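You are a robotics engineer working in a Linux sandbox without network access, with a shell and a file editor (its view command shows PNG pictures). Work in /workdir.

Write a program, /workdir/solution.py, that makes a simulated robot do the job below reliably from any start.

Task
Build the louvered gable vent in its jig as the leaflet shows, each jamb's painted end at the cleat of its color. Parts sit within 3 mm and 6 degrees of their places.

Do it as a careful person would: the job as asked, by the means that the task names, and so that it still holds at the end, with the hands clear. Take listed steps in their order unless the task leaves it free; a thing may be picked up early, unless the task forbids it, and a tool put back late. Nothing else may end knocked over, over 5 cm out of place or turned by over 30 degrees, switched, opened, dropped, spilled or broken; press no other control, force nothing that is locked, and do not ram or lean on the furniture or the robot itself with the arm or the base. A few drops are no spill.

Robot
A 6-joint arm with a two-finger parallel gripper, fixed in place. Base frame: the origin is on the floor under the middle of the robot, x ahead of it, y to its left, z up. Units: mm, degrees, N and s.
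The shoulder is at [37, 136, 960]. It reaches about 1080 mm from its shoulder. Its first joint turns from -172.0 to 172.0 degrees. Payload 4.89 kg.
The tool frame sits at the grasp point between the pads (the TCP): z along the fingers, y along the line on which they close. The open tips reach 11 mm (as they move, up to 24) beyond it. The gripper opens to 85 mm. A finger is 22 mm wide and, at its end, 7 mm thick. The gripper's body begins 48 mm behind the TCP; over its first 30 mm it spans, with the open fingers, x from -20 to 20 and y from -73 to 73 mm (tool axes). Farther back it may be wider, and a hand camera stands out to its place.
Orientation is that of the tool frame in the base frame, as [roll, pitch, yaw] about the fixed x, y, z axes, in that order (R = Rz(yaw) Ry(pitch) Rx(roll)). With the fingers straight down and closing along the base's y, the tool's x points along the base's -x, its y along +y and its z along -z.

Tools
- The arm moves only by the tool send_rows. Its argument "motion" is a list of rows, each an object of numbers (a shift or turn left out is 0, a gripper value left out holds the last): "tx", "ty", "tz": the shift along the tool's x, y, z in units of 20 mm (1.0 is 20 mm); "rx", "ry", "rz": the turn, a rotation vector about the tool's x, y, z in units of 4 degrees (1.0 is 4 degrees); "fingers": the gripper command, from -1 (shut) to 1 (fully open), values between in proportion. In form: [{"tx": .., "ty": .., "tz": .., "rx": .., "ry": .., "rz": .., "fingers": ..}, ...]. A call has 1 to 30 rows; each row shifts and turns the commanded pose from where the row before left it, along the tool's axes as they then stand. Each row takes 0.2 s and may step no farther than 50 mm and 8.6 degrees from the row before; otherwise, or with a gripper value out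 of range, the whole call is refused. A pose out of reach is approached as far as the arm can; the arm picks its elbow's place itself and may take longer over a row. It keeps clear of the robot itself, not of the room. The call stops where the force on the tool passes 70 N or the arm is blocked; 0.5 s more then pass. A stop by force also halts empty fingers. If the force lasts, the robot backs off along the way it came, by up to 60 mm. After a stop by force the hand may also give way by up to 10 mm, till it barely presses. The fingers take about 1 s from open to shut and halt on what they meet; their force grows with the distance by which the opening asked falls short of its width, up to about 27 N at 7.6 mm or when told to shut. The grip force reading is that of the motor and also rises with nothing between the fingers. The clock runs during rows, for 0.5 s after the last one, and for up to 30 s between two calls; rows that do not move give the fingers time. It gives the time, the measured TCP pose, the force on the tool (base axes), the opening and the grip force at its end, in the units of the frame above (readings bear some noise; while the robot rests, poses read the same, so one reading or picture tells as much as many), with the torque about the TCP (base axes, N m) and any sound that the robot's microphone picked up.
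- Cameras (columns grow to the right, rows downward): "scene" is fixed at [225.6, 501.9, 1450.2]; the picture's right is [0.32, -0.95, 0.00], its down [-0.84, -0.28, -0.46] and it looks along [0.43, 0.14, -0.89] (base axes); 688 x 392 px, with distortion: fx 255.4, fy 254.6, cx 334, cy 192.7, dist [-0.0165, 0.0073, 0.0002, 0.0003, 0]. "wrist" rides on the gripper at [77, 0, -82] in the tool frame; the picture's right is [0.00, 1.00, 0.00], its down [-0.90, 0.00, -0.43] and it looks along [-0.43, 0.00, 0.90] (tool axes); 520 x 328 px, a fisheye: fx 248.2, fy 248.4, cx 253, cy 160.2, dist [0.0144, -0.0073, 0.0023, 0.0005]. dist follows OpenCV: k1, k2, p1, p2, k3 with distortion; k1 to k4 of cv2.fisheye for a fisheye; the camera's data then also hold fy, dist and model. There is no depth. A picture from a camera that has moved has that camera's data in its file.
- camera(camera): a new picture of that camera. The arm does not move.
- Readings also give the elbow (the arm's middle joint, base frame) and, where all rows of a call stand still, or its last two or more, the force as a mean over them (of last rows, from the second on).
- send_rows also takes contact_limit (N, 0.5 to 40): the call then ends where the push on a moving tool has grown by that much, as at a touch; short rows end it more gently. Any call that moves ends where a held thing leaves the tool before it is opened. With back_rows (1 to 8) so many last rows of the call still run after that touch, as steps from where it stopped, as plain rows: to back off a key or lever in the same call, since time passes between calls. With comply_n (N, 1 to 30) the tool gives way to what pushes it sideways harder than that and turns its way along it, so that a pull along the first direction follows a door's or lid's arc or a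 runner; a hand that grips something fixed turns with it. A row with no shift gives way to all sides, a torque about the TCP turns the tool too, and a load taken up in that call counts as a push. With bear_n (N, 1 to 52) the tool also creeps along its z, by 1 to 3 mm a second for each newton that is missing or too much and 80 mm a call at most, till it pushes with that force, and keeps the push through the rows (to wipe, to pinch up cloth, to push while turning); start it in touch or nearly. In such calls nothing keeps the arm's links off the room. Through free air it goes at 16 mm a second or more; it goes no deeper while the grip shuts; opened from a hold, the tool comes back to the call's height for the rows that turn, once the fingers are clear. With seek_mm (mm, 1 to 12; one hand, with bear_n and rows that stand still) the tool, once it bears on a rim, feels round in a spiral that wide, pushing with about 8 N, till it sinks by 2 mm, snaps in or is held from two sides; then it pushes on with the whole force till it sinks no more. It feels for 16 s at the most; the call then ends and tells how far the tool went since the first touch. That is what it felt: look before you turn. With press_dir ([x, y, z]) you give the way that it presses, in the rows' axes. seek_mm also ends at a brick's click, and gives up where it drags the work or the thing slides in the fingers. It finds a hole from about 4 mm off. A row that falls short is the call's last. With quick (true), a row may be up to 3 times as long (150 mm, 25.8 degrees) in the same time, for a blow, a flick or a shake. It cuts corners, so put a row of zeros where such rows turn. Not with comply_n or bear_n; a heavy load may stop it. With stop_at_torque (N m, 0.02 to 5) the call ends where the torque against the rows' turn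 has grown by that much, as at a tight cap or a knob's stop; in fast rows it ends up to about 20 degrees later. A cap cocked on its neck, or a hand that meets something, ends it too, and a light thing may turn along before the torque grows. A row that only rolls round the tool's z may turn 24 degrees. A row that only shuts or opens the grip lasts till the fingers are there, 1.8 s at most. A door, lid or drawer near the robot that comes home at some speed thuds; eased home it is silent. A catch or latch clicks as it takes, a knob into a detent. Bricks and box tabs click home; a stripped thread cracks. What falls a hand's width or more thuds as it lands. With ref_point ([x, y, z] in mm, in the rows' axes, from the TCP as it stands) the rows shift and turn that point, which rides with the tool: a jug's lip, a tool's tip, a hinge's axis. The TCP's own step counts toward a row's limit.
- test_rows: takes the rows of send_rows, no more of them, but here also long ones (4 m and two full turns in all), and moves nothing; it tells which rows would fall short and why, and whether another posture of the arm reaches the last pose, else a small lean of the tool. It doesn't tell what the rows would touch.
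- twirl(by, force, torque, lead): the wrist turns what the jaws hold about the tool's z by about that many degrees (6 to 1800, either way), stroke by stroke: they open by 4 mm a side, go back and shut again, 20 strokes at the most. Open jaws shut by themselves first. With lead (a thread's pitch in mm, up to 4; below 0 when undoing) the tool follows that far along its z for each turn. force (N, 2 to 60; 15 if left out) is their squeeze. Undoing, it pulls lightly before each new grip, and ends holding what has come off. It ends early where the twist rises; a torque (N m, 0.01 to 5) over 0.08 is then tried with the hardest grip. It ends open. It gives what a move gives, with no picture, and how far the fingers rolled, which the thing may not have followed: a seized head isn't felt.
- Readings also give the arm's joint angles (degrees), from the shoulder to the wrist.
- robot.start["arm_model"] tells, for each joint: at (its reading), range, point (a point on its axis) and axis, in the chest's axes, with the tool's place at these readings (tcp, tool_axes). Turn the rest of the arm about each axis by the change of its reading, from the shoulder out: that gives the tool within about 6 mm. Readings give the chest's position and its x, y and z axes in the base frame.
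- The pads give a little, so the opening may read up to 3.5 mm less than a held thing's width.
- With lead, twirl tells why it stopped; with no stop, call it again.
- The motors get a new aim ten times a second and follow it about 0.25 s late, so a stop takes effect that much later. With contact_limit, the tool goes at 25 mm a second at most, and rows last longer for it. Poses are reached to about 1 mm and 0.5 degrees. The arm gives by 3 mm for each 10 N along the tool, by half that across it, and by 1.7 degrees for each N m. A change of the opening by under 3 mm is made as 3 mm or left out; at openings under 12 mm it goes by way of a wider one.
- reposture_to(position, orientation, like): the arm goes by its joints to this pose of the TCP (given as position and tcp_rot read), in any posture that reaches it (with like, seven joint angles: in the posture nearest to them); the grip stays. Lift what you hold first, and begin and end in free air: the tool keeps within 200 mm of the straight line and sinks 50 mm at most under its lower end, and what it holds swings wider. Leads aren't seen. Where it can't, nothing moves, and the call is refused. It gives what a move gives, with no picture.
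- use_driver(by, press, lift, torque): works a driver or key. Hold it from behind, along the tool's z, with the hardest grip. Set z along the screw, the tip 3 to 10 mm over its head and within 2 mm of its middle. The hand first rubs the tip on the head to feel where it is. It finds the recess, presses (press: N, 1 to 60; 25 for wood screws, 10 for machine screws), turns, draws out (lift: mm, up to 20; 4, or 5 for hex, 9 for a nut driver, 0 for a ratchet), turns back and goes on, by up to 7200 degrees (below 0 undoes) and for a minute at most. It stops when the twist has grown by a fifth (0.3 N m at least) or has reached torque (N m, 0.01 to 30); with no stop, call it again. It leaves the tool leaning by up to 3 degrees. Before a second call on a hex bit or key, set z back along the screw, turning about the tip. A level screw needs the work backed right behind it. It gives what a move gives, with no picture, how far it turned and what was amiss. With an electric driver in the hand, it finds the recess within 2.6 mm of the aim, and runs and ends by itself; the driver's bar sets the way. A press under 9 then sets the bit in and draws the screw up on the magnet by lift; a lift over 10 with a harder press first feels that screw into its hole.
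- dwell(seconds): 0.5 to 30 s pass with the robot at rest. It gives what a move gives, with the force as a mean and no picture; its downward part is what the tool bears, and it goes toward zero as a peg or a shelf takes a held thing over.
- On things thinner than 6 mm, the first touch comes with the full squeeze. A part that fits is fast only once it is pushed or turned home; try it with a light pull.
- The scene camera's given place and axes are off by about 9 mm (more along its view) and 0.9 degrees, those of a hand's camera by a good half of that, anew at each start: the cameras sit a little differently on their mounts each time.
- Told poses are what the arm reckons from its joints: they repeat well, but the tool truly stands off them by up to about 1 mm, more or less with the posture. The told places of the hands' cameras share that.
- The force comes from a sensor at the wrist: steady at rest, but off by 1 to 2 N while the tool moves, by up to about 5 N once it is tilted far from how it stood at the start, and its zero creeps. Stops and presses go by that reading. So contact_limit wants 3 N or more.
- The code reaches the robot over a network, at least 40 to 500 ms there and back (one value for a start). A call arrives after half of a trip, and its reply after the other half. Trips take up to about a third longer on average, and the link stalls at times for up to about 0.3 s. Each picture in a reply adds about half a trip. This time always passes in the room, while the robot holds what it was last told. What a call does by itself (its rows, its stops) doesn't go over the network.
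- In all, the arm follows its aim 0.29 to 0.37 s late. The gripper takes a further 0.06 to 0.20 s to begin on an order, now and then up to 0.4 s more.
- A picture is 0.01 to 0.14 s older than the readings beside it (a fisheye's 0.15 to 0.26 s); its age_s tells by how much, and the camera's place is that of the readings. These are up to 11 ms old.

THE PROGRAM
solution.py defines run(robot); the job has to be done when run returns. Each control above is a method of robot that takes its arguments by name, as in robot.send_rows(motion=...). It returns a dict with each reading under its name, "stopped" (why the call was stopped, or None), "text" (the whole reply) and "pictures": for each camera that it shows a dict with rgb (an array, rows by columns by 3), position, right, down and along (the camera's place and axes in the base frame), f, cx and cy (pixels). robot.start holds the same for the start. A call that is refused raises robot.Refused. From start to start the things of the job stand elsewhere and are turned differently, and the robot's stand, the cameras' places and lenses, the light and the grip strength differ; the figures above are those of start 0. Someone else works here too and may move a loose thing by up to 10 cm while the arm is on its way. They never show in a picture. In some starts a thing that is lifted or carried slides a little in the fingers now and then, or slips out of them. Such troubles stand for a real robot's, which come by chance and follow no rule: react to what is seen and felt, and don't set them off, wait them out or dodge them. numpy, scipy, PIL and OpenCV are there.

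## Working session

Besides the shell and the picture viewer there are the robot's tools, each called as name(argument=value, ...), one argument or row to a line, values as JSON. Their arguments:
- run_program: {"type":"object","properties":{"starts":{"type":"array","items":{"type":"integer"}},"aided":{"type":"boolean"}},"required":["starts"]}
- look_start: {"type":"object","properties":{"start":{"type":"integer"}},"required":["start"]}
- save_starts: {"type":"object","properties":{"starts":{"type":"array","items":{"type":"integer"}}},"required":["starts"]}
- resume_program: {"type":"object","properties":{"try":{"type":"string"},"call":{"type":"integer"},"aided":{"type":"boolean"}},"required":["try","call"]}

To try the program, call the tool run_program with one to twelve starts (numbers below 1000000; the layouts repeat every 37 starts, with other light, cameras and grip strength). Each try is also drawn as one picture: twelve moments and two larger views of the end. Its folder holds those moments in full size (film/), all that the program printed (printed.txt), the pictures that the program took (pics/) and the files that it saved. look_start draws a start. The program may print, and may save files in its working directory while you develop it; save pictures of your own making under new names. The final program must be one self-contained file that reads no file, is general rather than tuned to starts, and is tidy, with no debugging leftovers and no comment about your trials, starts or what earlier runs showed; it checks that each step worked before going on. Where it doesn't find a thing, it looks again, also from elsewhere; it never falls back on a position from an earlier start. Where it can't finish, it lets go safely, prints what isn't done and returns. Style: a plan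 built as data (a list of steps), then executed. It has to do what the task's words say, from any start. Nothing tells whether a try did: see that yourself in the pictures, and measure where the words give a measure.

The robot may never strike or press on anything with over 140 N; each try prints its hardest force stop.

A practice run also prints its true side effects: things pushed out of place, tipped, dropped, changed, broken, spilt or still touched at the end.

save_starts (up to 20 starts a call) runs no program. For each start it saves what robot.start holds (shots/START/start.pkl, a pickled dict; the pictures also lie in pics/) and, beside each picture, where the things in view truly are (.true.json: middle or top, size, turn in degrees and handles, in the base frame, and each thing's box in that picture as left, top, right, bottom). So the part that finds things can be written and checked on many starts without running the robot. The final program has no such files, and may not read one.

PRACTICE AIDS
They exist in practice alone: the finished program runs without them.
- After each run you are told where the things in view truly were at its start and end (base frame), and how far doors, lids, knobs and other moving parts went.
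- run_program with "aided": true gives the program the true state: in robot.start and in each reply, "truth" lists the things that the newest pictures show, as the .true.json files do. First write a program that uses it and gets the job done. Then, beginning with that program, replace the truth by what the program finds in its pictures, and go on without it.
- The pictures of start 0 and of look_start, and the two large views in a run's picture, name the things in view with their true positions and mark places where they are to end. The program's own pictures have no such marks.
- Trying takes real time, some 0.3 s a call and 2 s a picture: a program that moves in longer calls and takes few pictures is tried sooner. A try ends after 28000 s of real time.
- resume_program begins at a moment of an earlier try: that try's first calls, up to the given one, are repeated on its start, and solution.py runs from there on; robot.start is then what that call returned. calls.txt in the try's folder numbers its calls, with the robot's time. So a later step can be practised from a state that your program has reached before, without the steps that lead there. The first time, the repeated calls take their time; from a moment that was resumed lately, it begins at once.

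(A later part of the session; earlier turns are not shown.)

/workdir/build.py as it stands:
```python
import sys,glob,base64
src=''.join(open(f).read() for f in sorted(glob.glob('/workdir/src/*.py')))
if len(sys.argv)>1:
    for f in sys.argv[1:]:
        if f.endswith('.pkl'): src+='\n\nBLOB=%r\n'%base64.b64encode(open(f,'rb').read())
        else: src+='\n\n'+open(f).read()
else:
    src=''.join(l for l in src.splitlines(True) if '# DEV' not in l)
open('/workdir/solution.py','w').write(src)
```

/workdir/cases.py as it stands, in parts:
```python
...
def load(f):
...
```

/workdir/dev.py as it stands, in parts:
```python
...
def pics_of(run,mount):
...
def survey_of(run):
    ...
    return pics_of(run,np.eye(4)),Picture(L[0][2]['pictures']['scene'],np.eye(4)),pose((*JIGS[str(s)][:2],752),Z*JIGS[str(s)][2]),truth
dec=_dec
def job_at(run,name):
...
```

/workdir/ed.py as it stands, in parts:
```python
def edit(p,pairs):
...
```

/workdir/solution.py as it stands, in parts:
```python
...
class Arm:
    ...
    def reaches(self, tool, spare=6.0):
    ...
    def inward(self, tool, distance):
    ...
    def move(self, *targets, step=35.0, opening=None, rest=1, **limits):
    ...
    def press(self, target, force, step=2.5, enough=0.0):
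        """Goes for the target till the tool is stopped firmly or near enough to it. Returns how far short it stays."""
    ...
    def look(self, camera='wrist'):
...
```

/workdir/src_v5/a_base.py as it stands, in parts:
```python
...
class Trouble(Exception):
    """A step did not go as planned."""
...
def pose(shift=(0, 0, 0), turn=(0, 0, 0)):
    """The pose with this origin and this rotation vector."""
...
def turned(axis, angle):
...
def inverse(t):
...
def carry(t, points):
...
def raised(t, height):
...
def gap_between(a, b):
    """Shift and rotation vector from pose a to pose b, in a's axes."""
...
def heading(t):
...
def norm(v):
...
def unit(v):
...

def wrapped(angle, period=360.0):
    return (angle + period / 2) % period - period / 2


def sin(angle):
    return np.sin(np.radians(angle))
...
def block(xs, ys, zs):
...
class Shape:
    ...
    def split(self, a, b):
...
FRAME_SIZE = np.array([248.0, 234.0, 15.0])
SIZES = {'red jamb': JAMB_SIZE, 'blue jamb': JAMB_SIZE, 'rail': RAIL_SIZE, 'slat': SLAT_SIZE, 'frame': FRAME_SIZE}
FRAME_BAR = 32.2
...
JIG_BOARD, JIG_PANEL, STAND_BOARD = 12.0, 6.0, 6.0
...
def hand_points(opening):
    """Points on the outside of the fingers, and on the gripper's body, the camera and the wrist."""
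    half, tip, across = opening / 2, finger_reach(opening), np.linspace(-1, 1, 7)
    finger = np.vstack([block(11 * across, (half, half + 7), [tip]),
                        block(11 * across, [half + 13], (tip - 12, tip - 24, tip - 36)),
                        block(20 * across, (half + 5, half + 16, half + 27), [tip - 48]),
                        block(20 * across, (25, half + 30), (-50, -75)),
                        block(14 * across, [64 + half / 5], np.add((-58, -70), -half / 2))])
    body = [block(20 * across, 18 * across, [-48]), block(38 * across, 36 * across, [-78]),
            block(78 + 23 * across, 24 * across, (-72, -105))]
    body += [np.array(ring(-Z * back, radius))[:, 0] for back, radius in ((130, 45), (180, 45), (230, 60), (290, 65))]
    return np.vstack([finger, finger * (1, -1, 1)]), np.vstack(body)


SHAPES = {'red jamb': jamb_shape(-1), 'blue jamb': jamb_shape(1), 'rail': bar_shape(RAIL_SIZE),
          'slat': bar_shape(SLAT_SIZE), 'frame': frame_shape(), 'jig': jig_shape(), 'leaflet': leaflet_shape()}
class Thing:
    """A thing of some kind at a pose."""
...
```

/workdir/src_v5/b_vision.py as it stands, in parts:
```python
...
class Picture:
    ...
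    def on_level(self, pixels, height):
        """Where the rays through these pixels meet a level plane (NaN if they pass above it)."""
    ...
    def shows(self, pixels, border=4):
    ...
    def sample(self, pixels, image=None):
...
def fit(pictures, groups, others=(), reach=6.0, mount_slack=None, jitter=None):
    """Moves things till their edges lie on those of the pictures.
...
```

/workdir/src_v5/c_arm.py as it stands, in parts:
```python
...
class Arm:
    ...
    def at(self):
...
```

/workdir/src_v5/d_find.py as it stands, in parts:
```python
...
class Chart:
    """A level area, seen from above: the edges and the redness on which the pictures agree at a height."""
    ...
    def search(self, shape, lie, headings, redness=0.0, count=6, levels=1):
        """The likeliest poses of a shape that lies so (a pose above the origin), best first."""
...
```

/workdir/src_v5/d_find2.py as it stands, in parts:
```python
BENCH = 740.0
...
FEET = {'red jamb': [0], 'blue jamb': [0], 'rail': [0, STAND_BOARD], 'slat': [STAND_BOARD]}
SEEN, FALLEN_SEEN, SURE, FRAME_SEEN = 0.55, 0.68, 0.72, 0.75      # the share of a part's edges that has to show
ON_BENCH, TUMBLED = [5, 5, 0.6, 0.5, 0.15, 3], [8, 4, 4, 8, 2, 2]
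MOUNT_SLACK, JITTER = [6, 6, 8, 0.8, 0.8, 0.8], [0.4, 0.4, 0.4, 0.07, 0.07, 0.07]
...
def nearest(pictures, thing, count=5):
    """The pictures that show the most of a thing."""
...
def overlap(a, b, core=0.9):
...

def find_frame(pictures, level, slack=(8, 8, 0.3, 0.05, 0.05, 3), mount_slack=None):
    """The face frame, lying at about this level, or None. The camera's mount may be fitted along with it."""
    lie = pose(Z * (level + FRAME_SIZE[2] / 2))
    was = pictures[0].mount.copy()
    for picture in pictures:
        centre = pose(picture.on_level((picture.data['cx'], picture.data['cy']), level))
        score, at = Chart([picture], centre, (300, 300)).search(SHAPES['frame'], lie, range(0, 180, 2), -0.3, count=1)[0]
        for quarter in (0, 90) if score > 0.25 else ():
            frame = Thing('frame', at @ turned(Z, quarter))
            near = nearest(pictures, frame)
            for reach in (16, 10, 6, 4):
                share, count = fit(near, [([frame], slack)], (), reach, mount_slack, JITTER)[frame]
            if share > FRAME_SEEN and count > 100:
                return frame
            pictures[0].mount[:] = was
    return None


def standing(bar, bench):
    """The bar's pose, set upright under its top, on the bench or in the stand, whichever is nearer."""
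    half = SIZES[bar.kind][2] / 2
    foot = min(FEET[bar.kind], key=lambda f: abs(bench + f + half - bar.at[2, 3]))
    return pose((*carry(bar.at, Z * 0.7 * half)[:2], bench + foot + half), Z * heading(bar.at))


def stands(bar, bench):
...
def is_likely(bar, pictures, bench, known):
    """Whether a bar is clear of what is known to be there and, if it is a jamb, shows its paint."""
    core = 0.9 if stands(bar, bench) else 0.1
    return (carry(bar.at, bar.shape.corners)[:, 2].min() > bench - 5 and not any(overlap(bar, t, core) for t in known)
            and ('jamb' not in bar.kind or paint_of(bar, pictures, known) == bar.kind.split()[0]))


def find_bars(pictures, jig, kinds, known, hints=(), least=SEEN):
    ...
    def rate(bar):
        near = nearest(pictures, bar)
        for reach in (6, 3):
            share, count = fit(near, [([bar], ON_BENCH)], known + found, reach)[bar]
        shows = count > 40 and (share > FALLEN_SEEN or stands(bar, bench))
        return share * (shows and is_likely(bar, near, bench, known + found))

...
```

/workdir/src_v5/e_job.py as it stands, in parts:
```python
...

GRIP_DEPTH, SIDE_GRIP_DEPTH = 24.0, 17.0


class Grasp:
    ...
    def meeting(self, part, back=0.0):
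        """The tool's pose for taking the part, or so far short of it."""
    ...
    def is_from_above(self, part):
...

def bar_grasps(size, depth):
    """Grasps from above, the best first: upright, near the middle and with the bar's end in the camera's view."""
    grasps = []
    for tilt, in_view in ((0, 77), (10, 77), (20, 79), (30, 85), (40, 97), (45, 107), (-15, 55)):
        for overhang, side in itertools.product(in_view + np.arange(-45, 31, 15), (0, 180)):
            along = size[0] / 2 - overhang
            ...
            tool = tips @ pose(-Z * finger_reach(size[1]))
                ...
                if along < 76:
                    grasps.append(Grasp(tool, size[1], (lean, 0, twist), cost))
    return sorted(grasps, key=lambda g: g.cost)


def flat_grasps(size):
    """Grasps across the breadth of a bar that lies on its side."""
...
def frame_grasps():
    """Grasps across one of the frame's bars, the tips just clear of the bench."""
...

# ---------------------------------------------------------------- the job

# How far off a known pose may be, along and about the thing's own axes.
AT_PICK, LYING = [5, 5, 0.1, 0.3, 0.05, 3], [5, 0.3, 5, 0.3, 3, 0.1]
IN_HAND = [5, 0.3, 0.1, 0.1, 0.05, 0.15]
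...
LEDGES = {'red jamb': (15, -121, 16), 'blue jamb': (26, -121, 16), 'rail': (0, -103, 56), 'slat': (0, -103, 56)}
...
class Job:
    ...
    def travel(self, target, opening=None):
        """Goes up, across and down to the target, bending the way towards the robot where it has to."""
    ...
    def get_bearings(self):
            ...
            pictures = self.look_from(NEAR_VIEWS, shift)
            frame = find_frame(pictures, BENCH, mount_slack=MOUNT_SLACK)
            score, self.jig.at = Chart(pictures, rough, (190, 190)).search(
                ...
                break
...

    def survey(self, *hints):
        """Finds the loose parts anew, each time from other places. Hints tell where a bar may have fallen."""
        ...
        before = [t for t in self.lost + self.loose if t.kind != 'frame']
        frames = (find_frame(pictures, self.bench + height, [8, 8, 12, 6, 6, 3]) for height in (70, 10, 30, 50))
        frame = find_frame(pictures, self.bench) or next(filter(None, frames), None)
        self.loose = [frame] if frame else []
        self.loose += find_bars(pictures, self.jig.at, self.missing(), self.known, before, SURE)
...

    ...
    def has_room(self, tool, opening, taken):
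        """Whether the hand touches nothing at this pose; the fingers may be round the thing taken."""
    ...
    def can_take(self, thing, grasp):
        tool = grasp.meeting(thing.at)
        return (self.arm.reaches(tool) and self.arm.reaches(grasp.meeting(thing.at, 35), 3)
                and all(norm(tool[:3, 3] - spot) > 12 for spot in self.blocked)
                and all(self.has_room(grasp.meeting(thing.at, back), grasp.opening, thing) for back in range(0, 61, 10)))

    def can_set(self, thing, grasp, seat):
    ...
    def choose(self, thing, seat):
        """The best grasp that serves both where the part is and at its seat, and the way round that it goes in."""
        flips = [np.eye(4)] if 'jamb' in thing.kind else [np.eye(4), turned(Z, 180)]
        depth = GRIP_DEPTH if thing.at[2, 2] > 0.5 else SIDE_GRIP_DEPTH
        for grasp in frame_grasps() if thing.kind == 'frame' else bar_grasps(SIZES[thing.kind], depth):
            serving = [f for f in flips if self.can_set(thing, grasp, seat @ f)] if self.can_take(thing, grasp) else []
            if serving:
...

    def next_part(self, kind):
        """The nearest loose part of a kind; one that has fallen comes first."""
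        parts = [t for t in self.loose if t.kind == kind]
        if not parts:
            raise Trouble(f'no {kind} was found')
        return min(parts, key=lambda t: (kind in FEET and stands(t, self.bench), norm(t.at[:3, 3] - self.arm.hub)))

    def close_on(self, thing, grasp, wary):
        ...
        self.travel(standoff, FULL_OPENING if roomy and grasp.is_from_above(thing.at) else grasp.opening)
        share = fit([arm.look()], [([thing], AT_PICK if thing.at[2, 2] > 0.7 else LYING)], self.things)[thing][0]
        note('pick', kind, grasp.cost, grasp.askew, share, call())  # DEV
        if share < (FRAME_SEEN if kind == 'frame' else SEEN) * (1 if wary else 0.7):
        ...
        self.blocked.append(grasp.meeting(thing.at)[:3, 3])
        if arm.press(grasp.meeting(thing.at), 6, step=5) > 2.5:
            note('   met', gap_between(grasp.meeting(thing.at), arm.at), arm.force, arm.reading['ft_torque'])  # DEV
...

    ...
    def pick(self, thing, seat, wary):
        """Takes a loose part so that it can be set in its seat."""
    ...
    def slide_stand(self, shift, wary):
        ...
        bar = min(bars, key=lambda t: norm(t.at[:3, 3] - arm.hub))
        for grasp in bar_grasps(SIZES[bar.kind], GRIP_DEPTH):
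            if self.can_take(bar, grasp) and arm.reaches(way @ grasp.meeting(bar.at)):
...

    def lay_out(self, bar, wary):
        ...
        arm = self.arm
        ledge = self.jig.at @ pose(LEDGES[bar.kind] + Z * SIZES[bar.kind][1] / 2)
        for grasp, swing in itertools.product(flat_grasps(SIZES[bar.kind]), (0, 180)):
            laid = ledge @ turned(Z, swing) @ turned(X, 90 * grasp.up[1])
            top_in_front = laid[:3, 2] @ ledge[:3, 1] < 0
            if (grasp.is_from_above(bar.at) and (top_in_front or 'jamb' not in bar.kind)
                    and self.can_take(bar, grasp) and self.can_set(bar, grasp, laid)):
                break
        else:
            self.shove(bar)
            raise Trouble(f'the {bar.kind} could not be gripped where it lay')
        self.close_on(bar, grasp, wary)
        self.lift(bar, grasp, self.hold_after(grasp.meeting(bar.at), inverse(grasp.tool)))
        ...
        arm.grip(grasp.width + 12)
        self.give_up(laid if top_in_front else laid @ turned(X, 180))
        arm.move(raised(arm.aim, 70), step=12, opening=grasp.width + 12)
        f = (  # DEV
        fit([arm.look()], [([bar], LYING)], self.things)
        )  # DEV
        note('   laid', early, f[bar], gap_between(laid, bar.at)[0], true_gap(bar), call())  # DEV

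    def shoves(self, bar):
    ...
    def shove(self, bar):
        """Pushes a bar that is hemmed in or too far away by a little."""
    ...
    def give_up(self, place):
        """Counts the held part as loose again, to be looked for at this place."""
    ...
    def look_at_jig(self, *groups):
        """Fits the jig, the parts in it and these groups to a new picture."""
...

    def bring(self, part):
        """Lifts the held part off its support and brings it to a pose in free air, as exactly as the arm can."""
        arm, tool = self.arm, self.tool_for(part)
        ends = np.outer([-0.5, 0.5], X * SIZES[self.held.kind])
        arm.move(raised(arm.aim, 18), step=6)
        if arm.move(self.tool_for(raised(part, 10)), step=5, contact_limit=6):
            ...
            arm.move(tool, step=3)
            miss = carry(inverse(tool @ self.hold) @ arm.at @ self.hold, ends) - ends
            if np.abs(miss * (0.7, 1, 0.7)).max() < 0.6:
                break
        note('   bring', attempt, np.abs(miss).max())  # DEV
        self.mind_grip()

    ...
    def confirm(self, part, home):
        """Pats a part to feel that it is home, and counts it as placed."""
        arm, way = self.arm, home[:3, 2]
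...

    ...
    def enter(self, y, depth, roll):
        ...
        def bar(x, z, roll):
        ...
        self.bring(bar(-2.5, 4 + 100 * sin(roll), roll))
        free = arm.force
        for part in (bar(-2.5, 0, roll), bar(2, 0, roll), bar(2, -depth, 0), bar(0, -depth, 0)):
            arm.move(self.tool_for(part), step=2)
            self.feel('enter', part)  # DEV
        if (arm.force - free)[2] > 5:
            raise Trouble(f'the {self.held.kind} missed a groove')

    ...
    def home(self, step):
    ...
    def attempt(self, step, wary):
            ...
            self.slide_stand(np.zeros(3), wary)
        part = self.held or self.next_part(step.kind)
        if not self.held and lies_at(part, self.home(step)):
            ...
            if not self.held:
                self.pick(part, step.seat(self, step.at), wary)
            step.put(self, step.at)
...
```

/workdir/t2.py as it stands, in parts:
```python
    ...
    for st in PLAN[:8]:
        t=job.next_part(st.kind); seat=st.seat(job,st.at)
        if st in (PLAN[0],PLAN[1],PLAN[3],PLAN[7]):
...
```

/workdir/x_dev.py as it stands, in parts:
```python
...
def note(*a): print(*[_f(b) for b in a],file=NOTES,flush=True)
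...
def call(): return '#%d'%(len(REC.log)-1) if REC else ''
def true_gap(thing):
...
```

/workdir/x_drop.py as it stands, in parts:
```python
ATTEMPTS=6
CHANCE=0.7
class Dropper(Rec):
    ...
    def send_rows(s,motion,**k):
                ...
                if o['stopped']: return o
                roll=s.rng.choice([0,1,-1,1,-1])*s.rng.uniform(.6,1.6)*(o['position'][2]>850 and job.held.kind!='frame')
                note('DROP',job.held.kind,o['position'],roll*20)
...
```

```bash
cd /workdir && cat > t3.py <<'E'
from dev import *
import dev,re
# close looks at fallen bars: does a search along the length help?
for run in sorted(glob.glob('runs/03[2-4]_*')+glob.glob('runs/029_*')):
    run=run[5:]
    notes=open(f'runs/{run}/notes.txt').read()
    try: L=pickle.load(open(f'runs/{run}/log.pkl','rb'))
    except FileNotFoundError: continue
    if not L[0][2].get('truth'): continue
    P=None
    for m in re.finditer(r'^survey .* #(\d+)\npick ([a-z ]+?) [\d.]+ .* #(\d+)\n(?:.*touch.*\n)*(?:   laid .* #(\d+)\npick .* #(\d+))?',notes,re.M):
        kind=m[2]
        if kind=='frame': continue
        job=job_at(run,m[1]); bar=job.next_part(kind)
        if stands(bar,740): continue
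        P=P or {p.call:p for p in pics_of(run,job.arm.mount)}
        for j,c in enumerate(m.groups()[2:]):
            if not c: continue
            c=int(c); tr=L[c][2]['truth']; tr=tr['things'] if isinstance(tr,dict) else tr
            if j==1:
                ledge=job.jig.at@pose(LEDGES[kind]+Z*SIZES[kind][1]/2); best=[]
                for f in (0,180):
                    bar.at=ledge@turned(X,90)@turned(Z,f); t=min(tr,key=lambda t:norm(t['centre']-bar.at[:3,3])); bar.at[:3,3]=t['centre']-bar.at[:3,2]*5*('jamb' in kind)
                    best.append((fit([P[c]],[([bar],LYING)],job.things)[bar][0],bar.at))
                bar.at=max(best,key=lambda b:b[0])[1]
            t=min(tr,key=lambda t:norm(t['centre']-bar.at[:3,3])); err=lambda: carry(inverse(bar.at),t['centre'])[0]
            was=bar.at@pose(X*err()); out=[]
            for s in (0,-5,5,-10,10):
                bar.at=was@pose(X*s); sh=fit([P[c]],[([bar],AT_PICK if was[2,2]>.7 else LYING)],job.things)[bar][0]; out.append((sh,err(),bar.at))
            b=max(out,key=lambda o:o[0]); bar.at=out[0][2]
            wrong=[o[0] for o in out if abs(o[1]-out[0][1])>2]
            if wrong and max(wrong)>out[0][0]-.02 or abs(b[1])>2.5: print(run,c,j,kind,' '.join('%.2f/%.1f'%o[:2] for o in out),flush=True)
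            else: print('.',end='')
E
OMP_NUM_THREADS=1 python t3.py
```

```text
..029_start13 78 2 red jamb 0.64/0.6 0.68/10.5 0.67/-0.2 0.68/12.1 0.53/-7.6
..029_start17 200 0 rail 0.82/1.0 0.77/1.0 0.81/-3.4 0.75/9.2 0.73/-9.0
....029_start20 76 1 red jamb 0.89/-2.5 0.45/5.3 0.89/-2.6 0.52/8.1 0.46/-10.8
.............029_start34 485 2 slat 0.77/-1.0 0.76/6.1 0.74/-2.0 0.67/9.9 0.70/-9.5
........................................032_start20 381 2 rail 0.93/-0.6 1.00/0.4 0.97/-6.8 0.92/9.7 0.94/-11.3
...032_start20 547 2 slat 0.86/3.7 0.90/11.2 0.90/2.8 0.90/12.8 0.89/-9.8
..032_start20 606 2 slat 0.86/-0.0 0.96/-0.7 0.86/-9.2 0.79/10.5 0.86/-10.8
032_start20 686 0 slat 0.73/-0.8 0.77/3.2 0.75/-2.6 0.71/8.7 0.78/-10.4
032_start20 755 0 slat 0.52/-0.6 0.46/9.0 0.53/-9.2 0.49/9.6 0.58/-11.5
032_start20 789 0 slat 0.52/1.1 0.59/10.8 0.51/-6.5 0.59/11.1 0.55/-11.0
032_start20 823 0 slat 0.40/-1.0 0.48/2.0 0.53/-7.3 0.39/10.6 0.52/-10.7
032_start20 853 0 slat 0.53/0.4 0.53/8.5 0.54/-12.5 0.52/8.6 0.55/-13.5
..032_start20 899 2 slat 0.90/1.2 0.90/9.8 0.90/0.3 0.87/11.0 0.90/-9.6
....032_start33 146 1 blue jamb 0.58/1.0 0.59/6.0 0.58/-5.0 0.59/7.8 0.56/-6.0
032_start33 148 2 blue jamb 0.39/0.2 0.40/3.9 0.39/-6.1 0.40/11.0 0.42/-9.5
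.032_start33 190 1 blue jamb 0.56/1.4 0.66/5.7 0.66/-4.7 0.67/7.2 0.59/-7.1
032_start33 192 2 blue jamb 0.41/0.3 0.43/4.9 0.46/-5.6 0.48/11.7 0.46/-11.2
.032_start33 235 1 blue jamb 0.61/1.1 0.58/4.6 0.63/-4.5 0.66/7.1 0.62/-5.2
...........032_start4 457 2 slat 0.82/-0.8 0.83/0.1 0.82/-1.2 0.82/2.3 0.79/-5.3
..032_start4 582 2 slat 0.74/-0.6 0.76/-0.1 0.75/-4.2 0.73/7.0 0.75/-6.5
...032_start9 224 0 rail 0.84/0.0 0.83/3.5 0.82/-6.0 0.73/11.2 0.74/-9.6
...032_start9 592 0 slat 0.47/1.0 0.58/8.2 0.55/-5.3 0.53/8.5 0.45/-11.2
032_start9 624 0 slat 0.43/0.5 0.40/10.7 0.47/-4.8 0.44/11.8 0.43/-7.9
032_start9 660 0 slat 0.51/1.0 0.59/9.1 0.50/-4.3 0.59/9.2 0.50/-8.6
032_start9 710 0 slat 0.46/2.5 0.44/6.6 0.43/-4.2 0.44/11.2 0.47/-13.6
........034_start12 344 2 rail 0.94/-3.2 0.90/0.5 0.94/-3.2 0.91/6.8 0.86/-8.5
034_start12 420 0 rail 0.79/-0.0 0.87/1.0 0.77/0.0 0.67/11.7 0.78/-9.8
..034_start12 792 0 slat 0.96/-0.5 0.92/3.7 0.97/-3.1 0.89/9.9 0.92/-9.9
....034_start13 259 0 rail 0.83/-1.0 0.78/1.0 0.84/0.3 0.70/4.1 0.83/-9.2
.........034_start17 227 2 rail 0.85/1.4 0.89/3.3 0.80/0.8 0.85/13.1 0.82/-7.8
............034_start20 238 1 blue jamb 0.91/-0.8 0.87/-0.8 0.87/-0.8 0.81/8.7 0.91/-10.2
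...034_start20 459 2 rail 1.00/-0.5 1.00/9.1 1.00/-0.8 1.00/9.2 0.94/-8.7
...034_start20 631 2 slat 0.90/-3.3 0.90/-0.8 0.92/-5.8 0.89/9.5 0.85/-13.0
034_start20 704 0 slat 0.90/-0.8 0.82/-0.9 0.89/-5.0 0.87/8.6 0.88/-8.2
..034_start20 790 2 slat 0.74/-4.9 0.78/1.0 0.74/-5.3 0.80/9.9 0.83/-15.5
.....034_start5 81 1 red jamb 0.87/1.1 0.87/1.2 0.87/-8.7 0.82/10.3 0.87/-8.8
034_start5 83 2 red jamb 0.70/0.5 0.67/4.0 0.70/-3.4 0.66/10.8 0.62/-8.9
......034_start5 390 2 slat 0.75/-0.2 0.73/1.9 0.76/-0.3 0.74/4.3 0.78/-3.7
034_start5 459 0 slat 0.80/0.5 0.83/5.1 0.87/-3.4 0.75/10.2 0.77/-9.4
```

```bash
cd /workdir && cat > t4.py <<'E'
from dev import *
import re
run='034_start20'; notes=open(f'runs/{run}/notes.txt').read()
ns=[int(n) for n in re.findall(r'TROUBLE no frame.*#(\d+)',notes)]
job=job_at(run,ns[0]); P=pics_of(run,job.arm.mount)
pickle.dump(([[p for p in P if n-30<p.call<=n][-12:] for n in ns],job.jig.at),open('frame_case.pkl','wb'))
E
OMP_NUM_THREADS=1 python t4.py; cat > t5.py <<'E'
from dev import *
S,jig=pickle.load(open('frame_case.pkl','rb'))
for pictures in S[:3]:
  for level in (790,):
    lie = pose(Z * (level + FRAME_SIZE[2] / 2)); T=time.time()
    for k,picture in enumerate(pictures):
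        centre = pose(picture.on_level((picture.data['cx'], picture.data['cy']), level))
        score, at = Chart([picture], centre, (300, 300)).search(SHAPES['frame'], lie, range(0, 180, 2), -0.3, count=1)[0]
        if score<.25: continue
        out=[]
        axis=at[:3,:3].T@unit(np.cross((jig-at)[:3,3],Z))
        for quarter,tilt in itertools.product((0,90),(20,)):
            frame = Thing('frame', at @ turned(axis,tilt)@ turned(Z, quarter))
            near = nearest(pictures, frame)
            for reach in (24,16, 10, 6, 4):
                share, count = fit(near, [([frame], [8,8,12,6,6,3])], (), reach, None, JITTER)[frame]
            out.append('%.2f/%d e%.0f'%(share,count,norm(frame.at[:3,3]-(352,868,797))))
        print(k,'%.2f'%score,(at[:3,3]-(352,868,797)).round(),round(heading(at)),out)
    print(time.time()-T)
E
OMP_NUM_THREADS=1 python t5.py
```

```text
16.849024057388306
16.62671184539795
16.18767809867859
```

```bash
cd /workdir && cat > t5.py <<'E'
from dev import *
import copy
S,jig=pickle.load(open('frame_case.pkl','rb'))
print(carry(inverse(jig),(352,868,797)))
def inaxes(p,t):
    q=copy.copy(p); q.told,q.tool=inverse(t)@p.told,inverse(t)@p.tool; return q
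for pictures in S[int(sys.argv[1])::2][:2]:
  for bearing in (120,150,180):
    slope=jig@pose(Z*105,Z*bearing)@turned(Y,17)@pose(X*230)
    ps=[inaxes(p,slope) for p in nearest(pictures,Thing('frame',slope))]; T=time.time()
    sc=[]
    for p in ps:
        centre = pose(p.on_level((p.data['cx'], p.data['cy']), 0))
        sc.append(Chart([p], centre, (300, 300)).search(SHAPES['frame'], pose(Z*7.5), range(0, 180, 2), -0.3, count=1)[0][0])
    f=find_frame(ps,0,[8,8,12,6,6,3])
    print(bearing,np.round(sc,2),f and (carry(slope,f.at[:3,3])-(352,868,797)).round(),round(time.time()-T))
E
export OMP_NUM_THREADS=1; python t5.py 0 & python t5.py 1; wait
```

```text
[-220.31   97.31   44.65]
120 [0.24 0.1  0.04 0.05 0.15] None 14
150 [0.21 0.13 0.11 0.04 0.13] None 14
180 [0.12 0.13 0.14 0.08 0.16] None 13
120 [0.23 0.07 0.18 0.04 0.13] None 14
150 [0.15 0.18 0.09 0.16 0.05] None 13
180 [0.13 0.15 0.1  0.21 0.08] None 14
[-220.31   97.31   44.65]
120 [0.16 0.1  0.17 0.11 0.07] None 14
150 [0.21 0.22 0.14 0.11 0.12] None 14
180 [0.2  0.21 0.13 0.13 0.1 ] None 13
120 [0.2  0.12 0.21 0.1  0.1 ] None 14
150 [0.17 0.2  0.13 0.2  0.12] None 14
180 [0.18 0.21 0.15 0.13 0.16] None 14
```

```bash
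cd /workdir && cat > t4.py <<'E'
from dev import *
import re
out=[]
for f in sorted(glob.glob('runs/0[23]*/notes.txt')):
    run=f.split('/')[1]; notes=open(f).read()
    if 'DROP frame' not in notes: continue
    try: L=pickle.load(open(f'runs/{run}/log.pkl','rb'))
    except FileNotFoundError: continue
    ns=[int(n) for n in re.findall(r'^survey.*#(\d+)',notes.split('DROP frame')[1],re.M)]
    job=job_at(run,ns[0]); P=pics_of(run,job.arm.mount)
    for n in ns[:4]:
        tr=[t for _,_,o in L[n-25:n+1] if o.get('truth') for t in (o['truth']['things'] if isinstance(o['truth'],dict) else o['truth']) if 'face' in t['name']][-1]
        out.append((run,[p for p in P if n-30<p.call<=n][-12:],job.jig.at,np.array(tr['centre']),tr.get('tilt')))
pickle.dump(out,open('frame_case.pkl','wb')); print([(o[0],o[4]) for o in out])
E
OMP_NUM_THREADS=1 python t4.py; python - <<'E'
from ed import edit
edit('d_find2.py',[('''def find_frame(pictures, level, slack=(8, 8, 0.3, 0.05, 0.05, 3), mount_slack=None):
    """The face frame, lying at about this level, or None. The camera's mount may be fitted along with it."""
    lie = pose(Z * (level + FRAME_SIZE[2] / 2))
    was = pictures[0].mount.copy()
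    for picture in pictures:
        centre = pose(picture.on_level((picture.data['cx'], picture.data['cy']), level))
        score, at = Chart([picture], centre, (300, 300)).search(SHAPES['frame'], lie, range(0, 180, 2), -0.3, count=1)[0]
        for quarter in (0, 90) if score > 0.25 else ():
            frame = Thing('frame', at @ turned(Z, quarter))
            near = nearest(pictures, frame)
            for reach in (16, 10, 6, 4):
                share, count = fit(near, [([frame], slack)], (), reach, mount_slack, JITTER)[frame]
            if share > FRAME_SEEN and count > 100:
                return frame
            pictures[0].mount[:] = was
    return None
''','''def fit_frame(pictures, at, slack, mount_slack=None):
    """The face frame if it lies about so or a quarter turn from that, else None."""
    was = pictures[0].mount.copy()
    for quarter in (0, 90):
        frame = Thing('frame', at @ turned(Z, quarter))
        near = nearest(pictures, frame)
        for reach in (16, 10, 6, 4):
            share, count = fit(near, [([frame], slack)], (), reach, mount_slack, JITTER)[frame]
        if share > FRAME_SEEN and count > 100:
            return frame
        pictures[0].mount[:] = was
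    return None


def find_frame(pictures, bench, mount_slack=None):
    """The face frame, lying on the bench, or None. The camera's mount may be fitted along with it."""
    lie = pose(Z * (bench + FRAME_SIZE[2] / 2))
    for picture in pictures:
        centre = pose(picture.on_level((picture.data['cx'], picture.data['cy']), bench))
        score, at = Chart([picture], centre, (300, 300)).search(SHAPES['frame'], lie, range(0, 180, 2), -0.3, count=1)[0]
        frame = score > 0.25 and fit_frame(pictures, at, [8, 8, 0.3, 0.05, 0.05, 3], mount_slack)
        if frame:
            return frame
    return None


def find_fallen_frame(pictures, jig):
    """The face frame, lying or leaning on the work, or None. Random poses are bred till one covers its white."""
    def outline(out):
        x, y = (FRAME_SIZE[:2] - FRAME_BAR) / 2 + out
        return np.vstack([block(x * np.linspace(-1, 1, 6), (-y, y), [0]), block((-x, x), y * np.linspace(-0.6, 0.6, 4), [0])])

    points = np.array([outline(out) for out in (-8, 8, -30, 30)])
    centre, spread = jig @ pose((-120, 0, 40)), np.array([110, 80, 20, 12, 12, 40])
    near = nearest(pictures, Thing('frame', centre), 7)
    whites = [cv2.GaussianBlur(np.log(p.rgb + 8) @ np.float32([-0.8, 0, 1]), (0, 0), 2) for p in near]
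    chance, kept = np.random.default_rng(0), np.zeros((1, 6))
    for share in 0.75 ** np.arange(14):
        tried = np.vstack([kept, chance.choice(kept, 6000) + chance.normal(0, share * spread, (6000, 6))])
        turns = Rotation.from_rotvec(np.radians(tried[:, 3:])).as_matrix()
        spots = carry(centre, np.einsum('nij,rpj->nrpi', turns, points) + tried[:, None, None, :3])
        score = 0
        for picture, white in zip(near, whites):
            pixels = picture.pixels(spots)
            shade = picture.sample(pixels, white)
            score += (np.clip(shade[:, :2].min(1) - shade[:, 2:].max(1), 0, 0.3) * picture.shows(pixels).all(1)).sum(1)
        kept = tried[np.argsort(-score)[:30]]
    return fit_frame(pictures, centre @ pose(kept[0, :3], kept[0, 3:]), [8, 8, 12, 6, 6, 3])
''')])
edit('e_job.py',[
('''        frames = (find_frame(pictures, self.bench + height, [8, 8, 12, 6, 6, 3]) for height in (70, 10, 30, 50))
        frame = find_frame(pictures, self.bench) or next(filter(None, frames), None)
''','''        frame = find_frame(pictures, self.bench) or find_fallen_frame(pictures, self.jig.at)
'''),("find_frame(pictures, BENCH, mount_slack=MOUNT_SLACK)","find_frame(pictures, BENCH, MOUNT_SLACK)")])
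E
cat > t5.py <<'E'
from dev import *
import dev
ff=dev.fit_frame
def spy(p,at,s): spy.at=at; return ff(p,at,s)
dev.fit_frame=spy
for run,pictures,jig,true,tilt in pickle.load(open('frame_case.pkl','rb'))[int(sys.argv[1])::2]:
    T=time.time(); f=find_fallen_frame(pictures,jig)
    print(run,tilt,carry(inverse(jig),true).round(),(spy.at[:3,3]-true).round(),f and ((f.at[:3,3]-true).round(),round(np.degrees(np.arccos(f.at[2,2])))),round(time.time()-T))
E
export OMP_NUM_THREADS=1; python t5.py 0 & python t5.py 1; wait
```

```text
[('028_start2', 0), ('028_start3', 0), ('029_start34', 0), ('032_start20', 21), ('032_start4', 0), ('034_start17', 0), ('034_start20', 24), ('034_start20', 24), ('034_start20', 24), ('034_start20', 24), ('034_start5', 0)]
028_start3 0 [ 0. -0. 62.] [-5. -5.  5.] (array([-0., -0.,  1.]), 0) 4
032_start20 21 [-225.   86.   38.] [-2. -1.  1.] (array([-1.,  1.,  0.]), 21) 3
034_start17 0 [-338.   11.   -4.] [ 2. -6.  3.] (array([-0.,  0.,  1.]), 0) 3
034_start20 24 [-220.   97.   45.] [ 3. -3.  1.] (array([-1.,  1.,  1.]), 24) 4
034_start20 24 [-220.   97.   45.] [ 7. -2. -0.] (array([-1.,  1.,  1.]), 24) 4
028_start2 0 [-340.   49.   -5.] [ 6. -2.  5.] (array([1., 0., 1.]), 0) 3
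029_start34 0 [-354.    4.   -5.] [-8. -2.  4.] (array([-0., -2.,  1.]), 0) 3
032_start4 0 [-264.   13.   -4.] [-3. -2.  1.] (array([-0., -0.,  1.]), 0) 3
034_start20 24 [-220.   97.   45.] [ 5. -5.  5.] (array([-1.,  1.,  1.]), 24) 4
034_start20 24 [-220.   97.   45.] [ 4. -2.  0.] (array([-1.,  1.,  1.]), 24) 4
034_start5 0 [ -0. -15.  72.] [6. 1. 1.] (array([0., 0., 1.]), 0) 3
```

```bash
cd /workdir && ls runs/*/log.pkl | wc -l; cat > t6.py <<'E'
from dev import *
import dev
ff=dev.fit_frame
def spy(p,at,s):
    spy.at=at; return ff(p,pose((*at[:2,3],747.5),Z*heading(at)),[8,8,.3,.05,.05,3],MOUNT_SLACK)
dev.fit_frame=spy
n=bad=0; E=[]
for f in sorted(glob.glob('runs/*/log.pkl'))[int(sys.argv[1])::2]:
    run=f.split('/')[1]
    try: P,_,jig,truth=survey_of(run)
    except Exception as e: continue
    if len(P)<12 or P[8].call>22: continue
    true=[t for t in truth if t.kind=='frame'][0].at
    fr=find_fallen_frame(P[:9],jig@pose((10,-10,0),Z*2)); n+=1
    E.append(norm((spy.at-true)[:2,3]))
    if not fr or norm((fr.at-true)[:3,3])>5 or abs(wrapped(heading(fr.at)-heading(true),180))>3: bad+=1; print(run,carry(inverse(jig),true[:3,3]).round(),(spy.at-true)[:3,3].round(),fr and ((fr.at-true)[:3,3].round(),wrapped(heading(fr.at)-heading(true),180)))
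print(n,bad,np.round(sorted(E)[-5:]))
E
export OMP_NUM_THREADS=1; python t6.py 0 & python t6.py 1; wait
```

```text
110
47 0 [6. 7. 7. 7. 8.]
48 0 [ 6.  7.  7.  9. 11.]
```

```bash
cd /workdir && python - <<'E'
from ed import edit
s=open('src/d_find2.py').read()
a=s.index('def fit_frame'); b=s.index('def standing')
s=s[:a]+'''def sight_frame(pictures, jig):
    """The face frame's rough pose: the best of many tried poses are varied till one covers its white bars."""
    def outline(out):
        x, y = (FRAME_SIZE[:2] - FRAME_BAR) / 2 + out
        steps = np.linspace(-1, 1, 6)
        return np.vstack([block(x * steps, (-y, y), [0]), block((-x, x), y * steps[1:-1], [0])])

    points = np.array([outline(out) for out in (-8, 8, -30, 30)])      # two on the bars, two beside them
    centre, spread = jig @ pose((-150, 0, 30)), np.array([120, 80, 20, 12, 12, 40])
    near = nearest(pictures, Thing('frame', centre), 7)
    whites = [cv2.GaussianBlur(np.log(p.rgb + 8) @ np.float32([-0.8, 0, 1]), (0, 0), 2) for p in near]
    chance, kept = np.random.default_rng(0), np.zeros((1, 6))
    for share in 0.75 ** np.arange(14):
        tried = np.vstack([kept, chance.choice(kept, 6000) + chance.normal(0, share * spread, (6000, 6))])
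        turns = Rotation.from_rotvec(np.radians(tried[:, 3:])).as_matrix()
        spots = carry(centre, np.einsum('nij,rpj->nrpi', turns, points) + tried[:, None, None, :3])
        score = 0
        for picture, white in zip(near, whites):
            pixels = picture.pixels(spots)
            shade = picture.sample(pixels, white)
            step = np.clip(shade[:, :2].min(1) - shade[:, 2:].max(1), 0, 0.3)
            score += (step * picture.shows(pixels).all(1)).sum(1)
        kept = tried[np.argsort(-score)[:30]]
    return centre @ pose(kept[0, :3], kept[0, 3:])


def find_frame(pictures, jig, mount_slack=None):
    """The face frame, on the bench or else on the work, or None. The camera's mount may be fitted along with it."""
    rough, was = sight_frame(pictures, jig), pictures[0].mount.copy()
    flat = pose((*rough[:2, 3], jig[2, 3] - JIG_BOARD + FRAME_SIZE[2] / 2), Z * heading(rough))
    lies = [(flat, [8, 8, 0.3, 0.05, 0.05, 3])] + [(rough, [8, 8, 12, 6, 6, 3])] * (mount_slack is None)
    for (at, slack), quarter in itertools.product(lies, (0, 90)):
        frame = Thing('frame', at @ turned(Z, quarter))
        near = nearest(pictures, frame)
        for reach in (16, 10, 6, 4):
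            share, count = fit(near, [([frame], slack)], (), reach, mount_slack, JITTER)[frame]
        if share > FRAME_SEEN and count > 100:
            return frame
        pictures[0].mount[:] = was
    return None


'''+s[b:]
open('src/d_find2.py','w').write(s)
edit('d_find2.py',[
("(share > FALLEN_SEEN or stands(bar, bench))","(share > LYING_SEEN or bar.at[2, 2] > 0.5)"),
("SEEN, FALLEN_SEEN, SURE","SEEN, LYING_SEEN, SURE"),
('''    core = 0.9 if stands(bar, bench) else 0.1
    return (carry(bar.at, bar.shape.corners)[:, 2].min() > bench - 5 and not any(overlap(bar, t, core) for t in known)
''','''    apart = not any(overlap(bar, t, 0.9 if stands(bar, bench) and t.at[2, 2] > 0.995 else 0.1) for t in known)
    return (apart and carry(bar.at, bar.shape.corners)[:, 2].min() > bench - 5
''')])
edit('a_base.py',[
("block(11 * across, [half + 13], (tip - 12, tip - 24, tip - 36)),","""block(11 * across, [half + 9], [tip - 4]), block(11 * across, [half + 11], [tip - 8]),
                        block(11 * across, [half + 13], tip - np.arange(12, 37, 6)),"""),
('''def wrapped(angle, period=360.0):
    return (angle + period / 2) % period - period / 2


''','')])
edit('e_job.py',[
("find_frame(pictures, self.bench) or find_fallen_frame(pictures, self.jig.at)","find_frame(pictures, self.jig.at)"),
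("find_frame(pictures, BENCH, MOUNT_SLACK)","find_frame(pictures, rough, MOUNT_SLACK)"),
("GRIP_DEPTH, SIDE_GRIP_DEPTH = 24.0, 17.0\n","""# How deep the fingers go over a bar, and how much wider than it they are opened.
FULL_GRIP, TIGHT_GRIP, SIDE_GRIP = (24.0, 14.0), (17.0, 7.0), (17.0, 14.0)
"""),
("def bar_grasps(size, depth):","def bar_grasps(size, depth, play):"),
("(lean, 0, twist), cost))","(lean, 0, twist), cost, play))"),
("bar_grasps(SIZES[bar.kind], GRIP_DEPTH)","bar_grasps(SIZES[bar.kind], *FULL_GRIP)"),
('''        depth = GRIP_DEPTH if thing.at[2, 2] > 0.5 else SIDE_GRIP_DEPTH
        for grasp in frame_grasps() if thing.kind == 'frame' else bar_grasps(SIZES[thing.kind], depth):
''','''        for grasp in grasps_for(thing):
'''),
('''

# ---------------------------------------------------------------- the job
''','''

def grasps_for(part):
    """The grasps with which a part can be set in the jig, the best first."""
    if part.kind == 'frame':
        yield from frame_grasps()
    else:
        for grip in (FULL_GRIP, TIGHT_GRIP) if part.at[2, 2] > 0.5 else (SIDE_GRIP,):
            yield from bar_grasps(SIZES[part.kind], *grip)


# ---------------------------------------------------------------- the job
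'''),
('''                and all(self.has_room(grasp.meeting(thing.at, back), grasp.opening, thing) for back in range(0, 61, 10)))
''','''                and all(self.has_room(tool, gap, thing) for gap in np.linspace(grasp.opening, grasp.width + 4, 3))
                and all(self.has_room(t, grasp.opening, thing) for t in way_in))
'''),
('''        tool = grasp.meeting(thing.at)
        return (self.arm.reaches(tool) and''','''        tool = grasp.meeting(thing.at)
        way_in = (grasp.meeting(thing.at, back) for back in range(10, 61, 10))
        return (self.arm.reaches(tool) and'''),
('''    def next_part(self, kind):
        """The nearest loose part of a kind; one that has fallen comes first."""
        parts = [t for t in self.loose if t.kind == kind]
        if not parts:
            raise Trouble(f'no {kind} was found')
        return min(parts, key=lambda t: (kind in FEET and stands(t, self.bench), norm(t.at[:3, 3] - self.arm.hub)))
''','''    def choose_flat(self, bar):
        """The best grasp for moving a bar that lies on its side to its ledge, and its pose there."""
        ledge = self.jig.at @ pose(LEDGES[bar.kind] + Z * SIZES[bar.kind][1] / 2)
        for grasp, swing in itertools.product(flat_grasps(SIZES[bar.kind]), (0, 180)):
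            laid = ledge @ turned(Z, swing) @ turned(X, 90 * grasp.up[1])
            if (grasp.is_from_above(bar.at) and (self.faces_robot(laid) or 'jamb' not in bar.kind)
                    and self.can_take(bar, grasp) and self.can_set(bar, grasp, laid)):
                return grasp, laid
        return None

    def faces_robot(self, part):
        """Whether the top of a part that lies on its side points to the jig's near side."""
        return part[:3, 2] @ self.jig.at[:3, 1] < 0

    def next_part(self, kind, seat):
        """The nearest loose part of a kind. A fallen one comes first, or last if the others hem it in."""
        def rank(part):
            if stands(part, self.bench):
                return 1
            over_jig = norm((part.at - self.jig.at)[:2, 3]) < 200
            return 0 if over_jig or self.choose_flat(part) or (part.at[2, 2] > 0.5 and self.choose(part, seat)) else 2

        parts = sorted((t for t in self.loose if t.kind == kind), key=lambda t: norm(t.at[:3, 3] - self.arm.hub))
        if not parts:
            raise Trouble(f'no {kind} was found')
        return min(parts, key=rank) if len(parts) > 1 else parts[0]
'''),
("part = self.held or self.next_part(step.kind)","seat = step.seat(self, step.at)\n        part = self.held or self.next_part(step.kind, seat)"),
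("self.pick(part, step.seat(self, step.at), wary)","self.pick(part, seat, wary)"),
("AT_PICK, LYING = [5, 5, 0.1, 0.3, 0.05, 3], [5, 0.3, 5, 0.3, 3, 0.1]","AT_PICK, LYING_AT_PICK = [5, 5, 0.1, 0.3, 0.05, 3], [0.2, 0.3, 5, 0.3, 3, 0.1]\nON_LEDGE = [5, 0.3, 5, 0.3, 3, 0.1]"),
("        share = fit([arm.look()], [([thing], AT_PICK if thing.at[2, 2] > 0.7 else LYING)], self.things)[thing][0]\n",
 "        slack = AT_PICK if thing.at[2, 2] > 0.7 else LYING_AT_PICK\n        share = fit([arm.look()], [([thing], slack)], self.things)[thing][0]\n"),
("if arm.press(grasp.meeting(thing.at), 6, step=5) > 2.5:","if arm.press(grasp.meeting(thing.at), 6, step=5) > (6 if grasp.width == SIZES[kind][1] else 2.5):"),
('''        ledge = self.jig.at @ pose(LEDGES[bar.kind] + Z * SIZES[bar.kind][1] / 2)
        for grasp, swing in itertools.product(flat_grasps(SIZES[bar.kind]), (0, 180)):
            laid = ledge @ turned(Z, swing) @ turned(X, 90 * grasp.up[1])
            top_in_front = laid[:3, 2] @ ledge[:3, 1] < 0
            if (grasp.is_from_above(bar.at) and (top_in_front or 'jamb' not in bar.kind)
                    and self.can_take(bar, grasp) and self.can_set(bar, grasp, laid)):
                break
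        else:
            self.shove(bar)
            raise Trouble(f'the {bar.kind} could not be gripped where it lay')
''','''        choice = self.choose_flat(bar)
        if not choice:
            self.shove(bar)
            raise Trouble(f'the {bar.kind} could not be gripped where it lay')
        grasp, laid = choice
'''),
("self.give_up(laid if top_in_front else laid @ turned(X, 180))","self.give_up(laid if self.faces_robot(laid) else laid @ turned(X, 180))"),
('''        f = (  # DEV
        fit([arm.look()], [([bar], LYING)], self.things)
        )  # DEV
        note('   laid', early, f[bar], gap_between''','''        picture, others = arm.look(), [t for t in self.things if t is not bar]
        guesses = [Thing(bar.kind, bar.at @ pose(X * shift)) for shift in (0, -5, 5)]
        shares = [fit([picture], [([guess], ON_LEDGE)], others)[guess][0] for guess in guesses]
        bar.at = guesses[np.argmax(np.add(shares, (0.02, 0, 0)))].at
        note('   laid', early, shares, gap_between'''),
('''        f = (  # DEV
        self.look_at_jig()
        )  # DEV
        note(' placed', f[part], gap_between(self.jig.at, part.at)[0], true_gap(part), call())  # DEV
''','''        share = self.look_at_jig()[part][0]
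        if share < HOME_SEEN:
            self.travel(arm.inward(raised(arm.aim, 50), 80))
            share = self.look_at_jig()[part][0]
        note(' placed', (share,), gap_between(self.jig.at, part.at)[0], true_gap(part), call())  # DEV
        if share < HOME_SEEN:
            self.loose.append(self.placed.pop())
            raise Trouble(f'the {part.kind} does not show in its place')
'''),
('''"""Pats a part to feel that it is home, and counts it as placed."""''','''"""Counts a part as placed if a pat and a picture tell that it is home."""'''),
('''        free = arm.force
        for part in (bar(-2.5, 0, roll), bar(2, 0, roll), bar(2, -depth, 0), bar(0, -depth, 0)):''','''        free = arm.force
        for part in (bar(-2.5, 0, roll), bar(2, 0, roll), bar(2, -depth, 0), bar(0, -depth, 0)):'''),
("        if (arm.force - free)[2] > 5:\n","        if (arm.force - free)[2] > 5 or self.ends_off()[:, 2].max() > 1.5:\n"),
('''        ends = np.outer([-0.5, 0.5], X * SIZES[self.held.kind])
        arm.move(raised(arm.aim, 18), step=6)''','''        arm.move(raised(arm.aim, 18), step=6)'''),
('''            miss = carry(inverse(tool @ self.hold) @ arm.at @ self.hold, ends) - ends
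            if np.abs(miss * (0.7, 1, 0.7)).max() < 0.6:
                break
        note('   bring', attempt, np.abs(miss).max())  # DEV''','''            if np.abs(self.ends_off() * (0.7, 1, 0.7)).max() < 0.6:
                break
        note('   bring', attempt, np.abs(self.ends_off()).max())  # DEV'''),
('''    def bring(self, part):''','''    def ends_off(self):
        """How far the ends of the held part are from where they are meant to be, in its own axes."""
        ends = np.outer([-0.5, 0.5], X * SIZES[self.held.kind])
        return carry(inverse(self.arm.aim @ self.hold) @ self.arm.at @ self.hold, ends) - ends

    def bring(self, part):'''),
])
edit('d_find2.py',[("SEEN, LYING_SEEN, SURE, FRAME_SEEN = 0.55, 0.68, 0.72, 0.75      # the share of a part's edges that has to show",
"HOME_SEEN, SEEN, LYING_SEEN, SURE, FRAME_SEEN = 0.42, 0.55, 0.68, 0.72, 0.75     # the share of edges that has to show")])
E
grep -n "wrapped" src/*; sed -i 's/^dec=_dec/dec=_dec\ndef wrapped(a,p=360.): return (a+p\/2)%p-p\/2/' dev.py; sed -i 's/job.next_part(st.kind); seat=st.seat(job,st.at)/job.next_part(st.kind,seat:=st.seat(job,st.at))/' t2.py; python build.py x_dev.py x_t.py; export OMP_NUM_THREADS=1; python plan2.py | grep "NONE\|^33\|^35\|^2 " | cut -c1-200 & python t2.py 1 | grep NONE; wait; python -m pyflakes solution.py 2>&1 | head
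```

```text
2 blue jamb c25 tilt0 al33 [4 0]; rail c67 tilt14 al-66 [12  0]
33 rail c105 tilt0 al-53 [28  0]; PAT rail at the bare ends; slat c21 tilt40 al-11 [0 0]; PAT fourth slat
35 rail c115 tilt14 al-66 [-28   0]
python3.13: No module named pyflakes
```

```bash
cd /workdir && rm -rf runs/034_start*/pics runs/029*/pics runs/03[0-2]*/pics; sed -i 's/ATTEMPTS=6/ATTEMPTS=8/;s/uniform(.6,1.6)/uniform(.3,1.0)/' x_drop.py; python build.py x_dev.py x_drop.py
```

```text
(no output)
```

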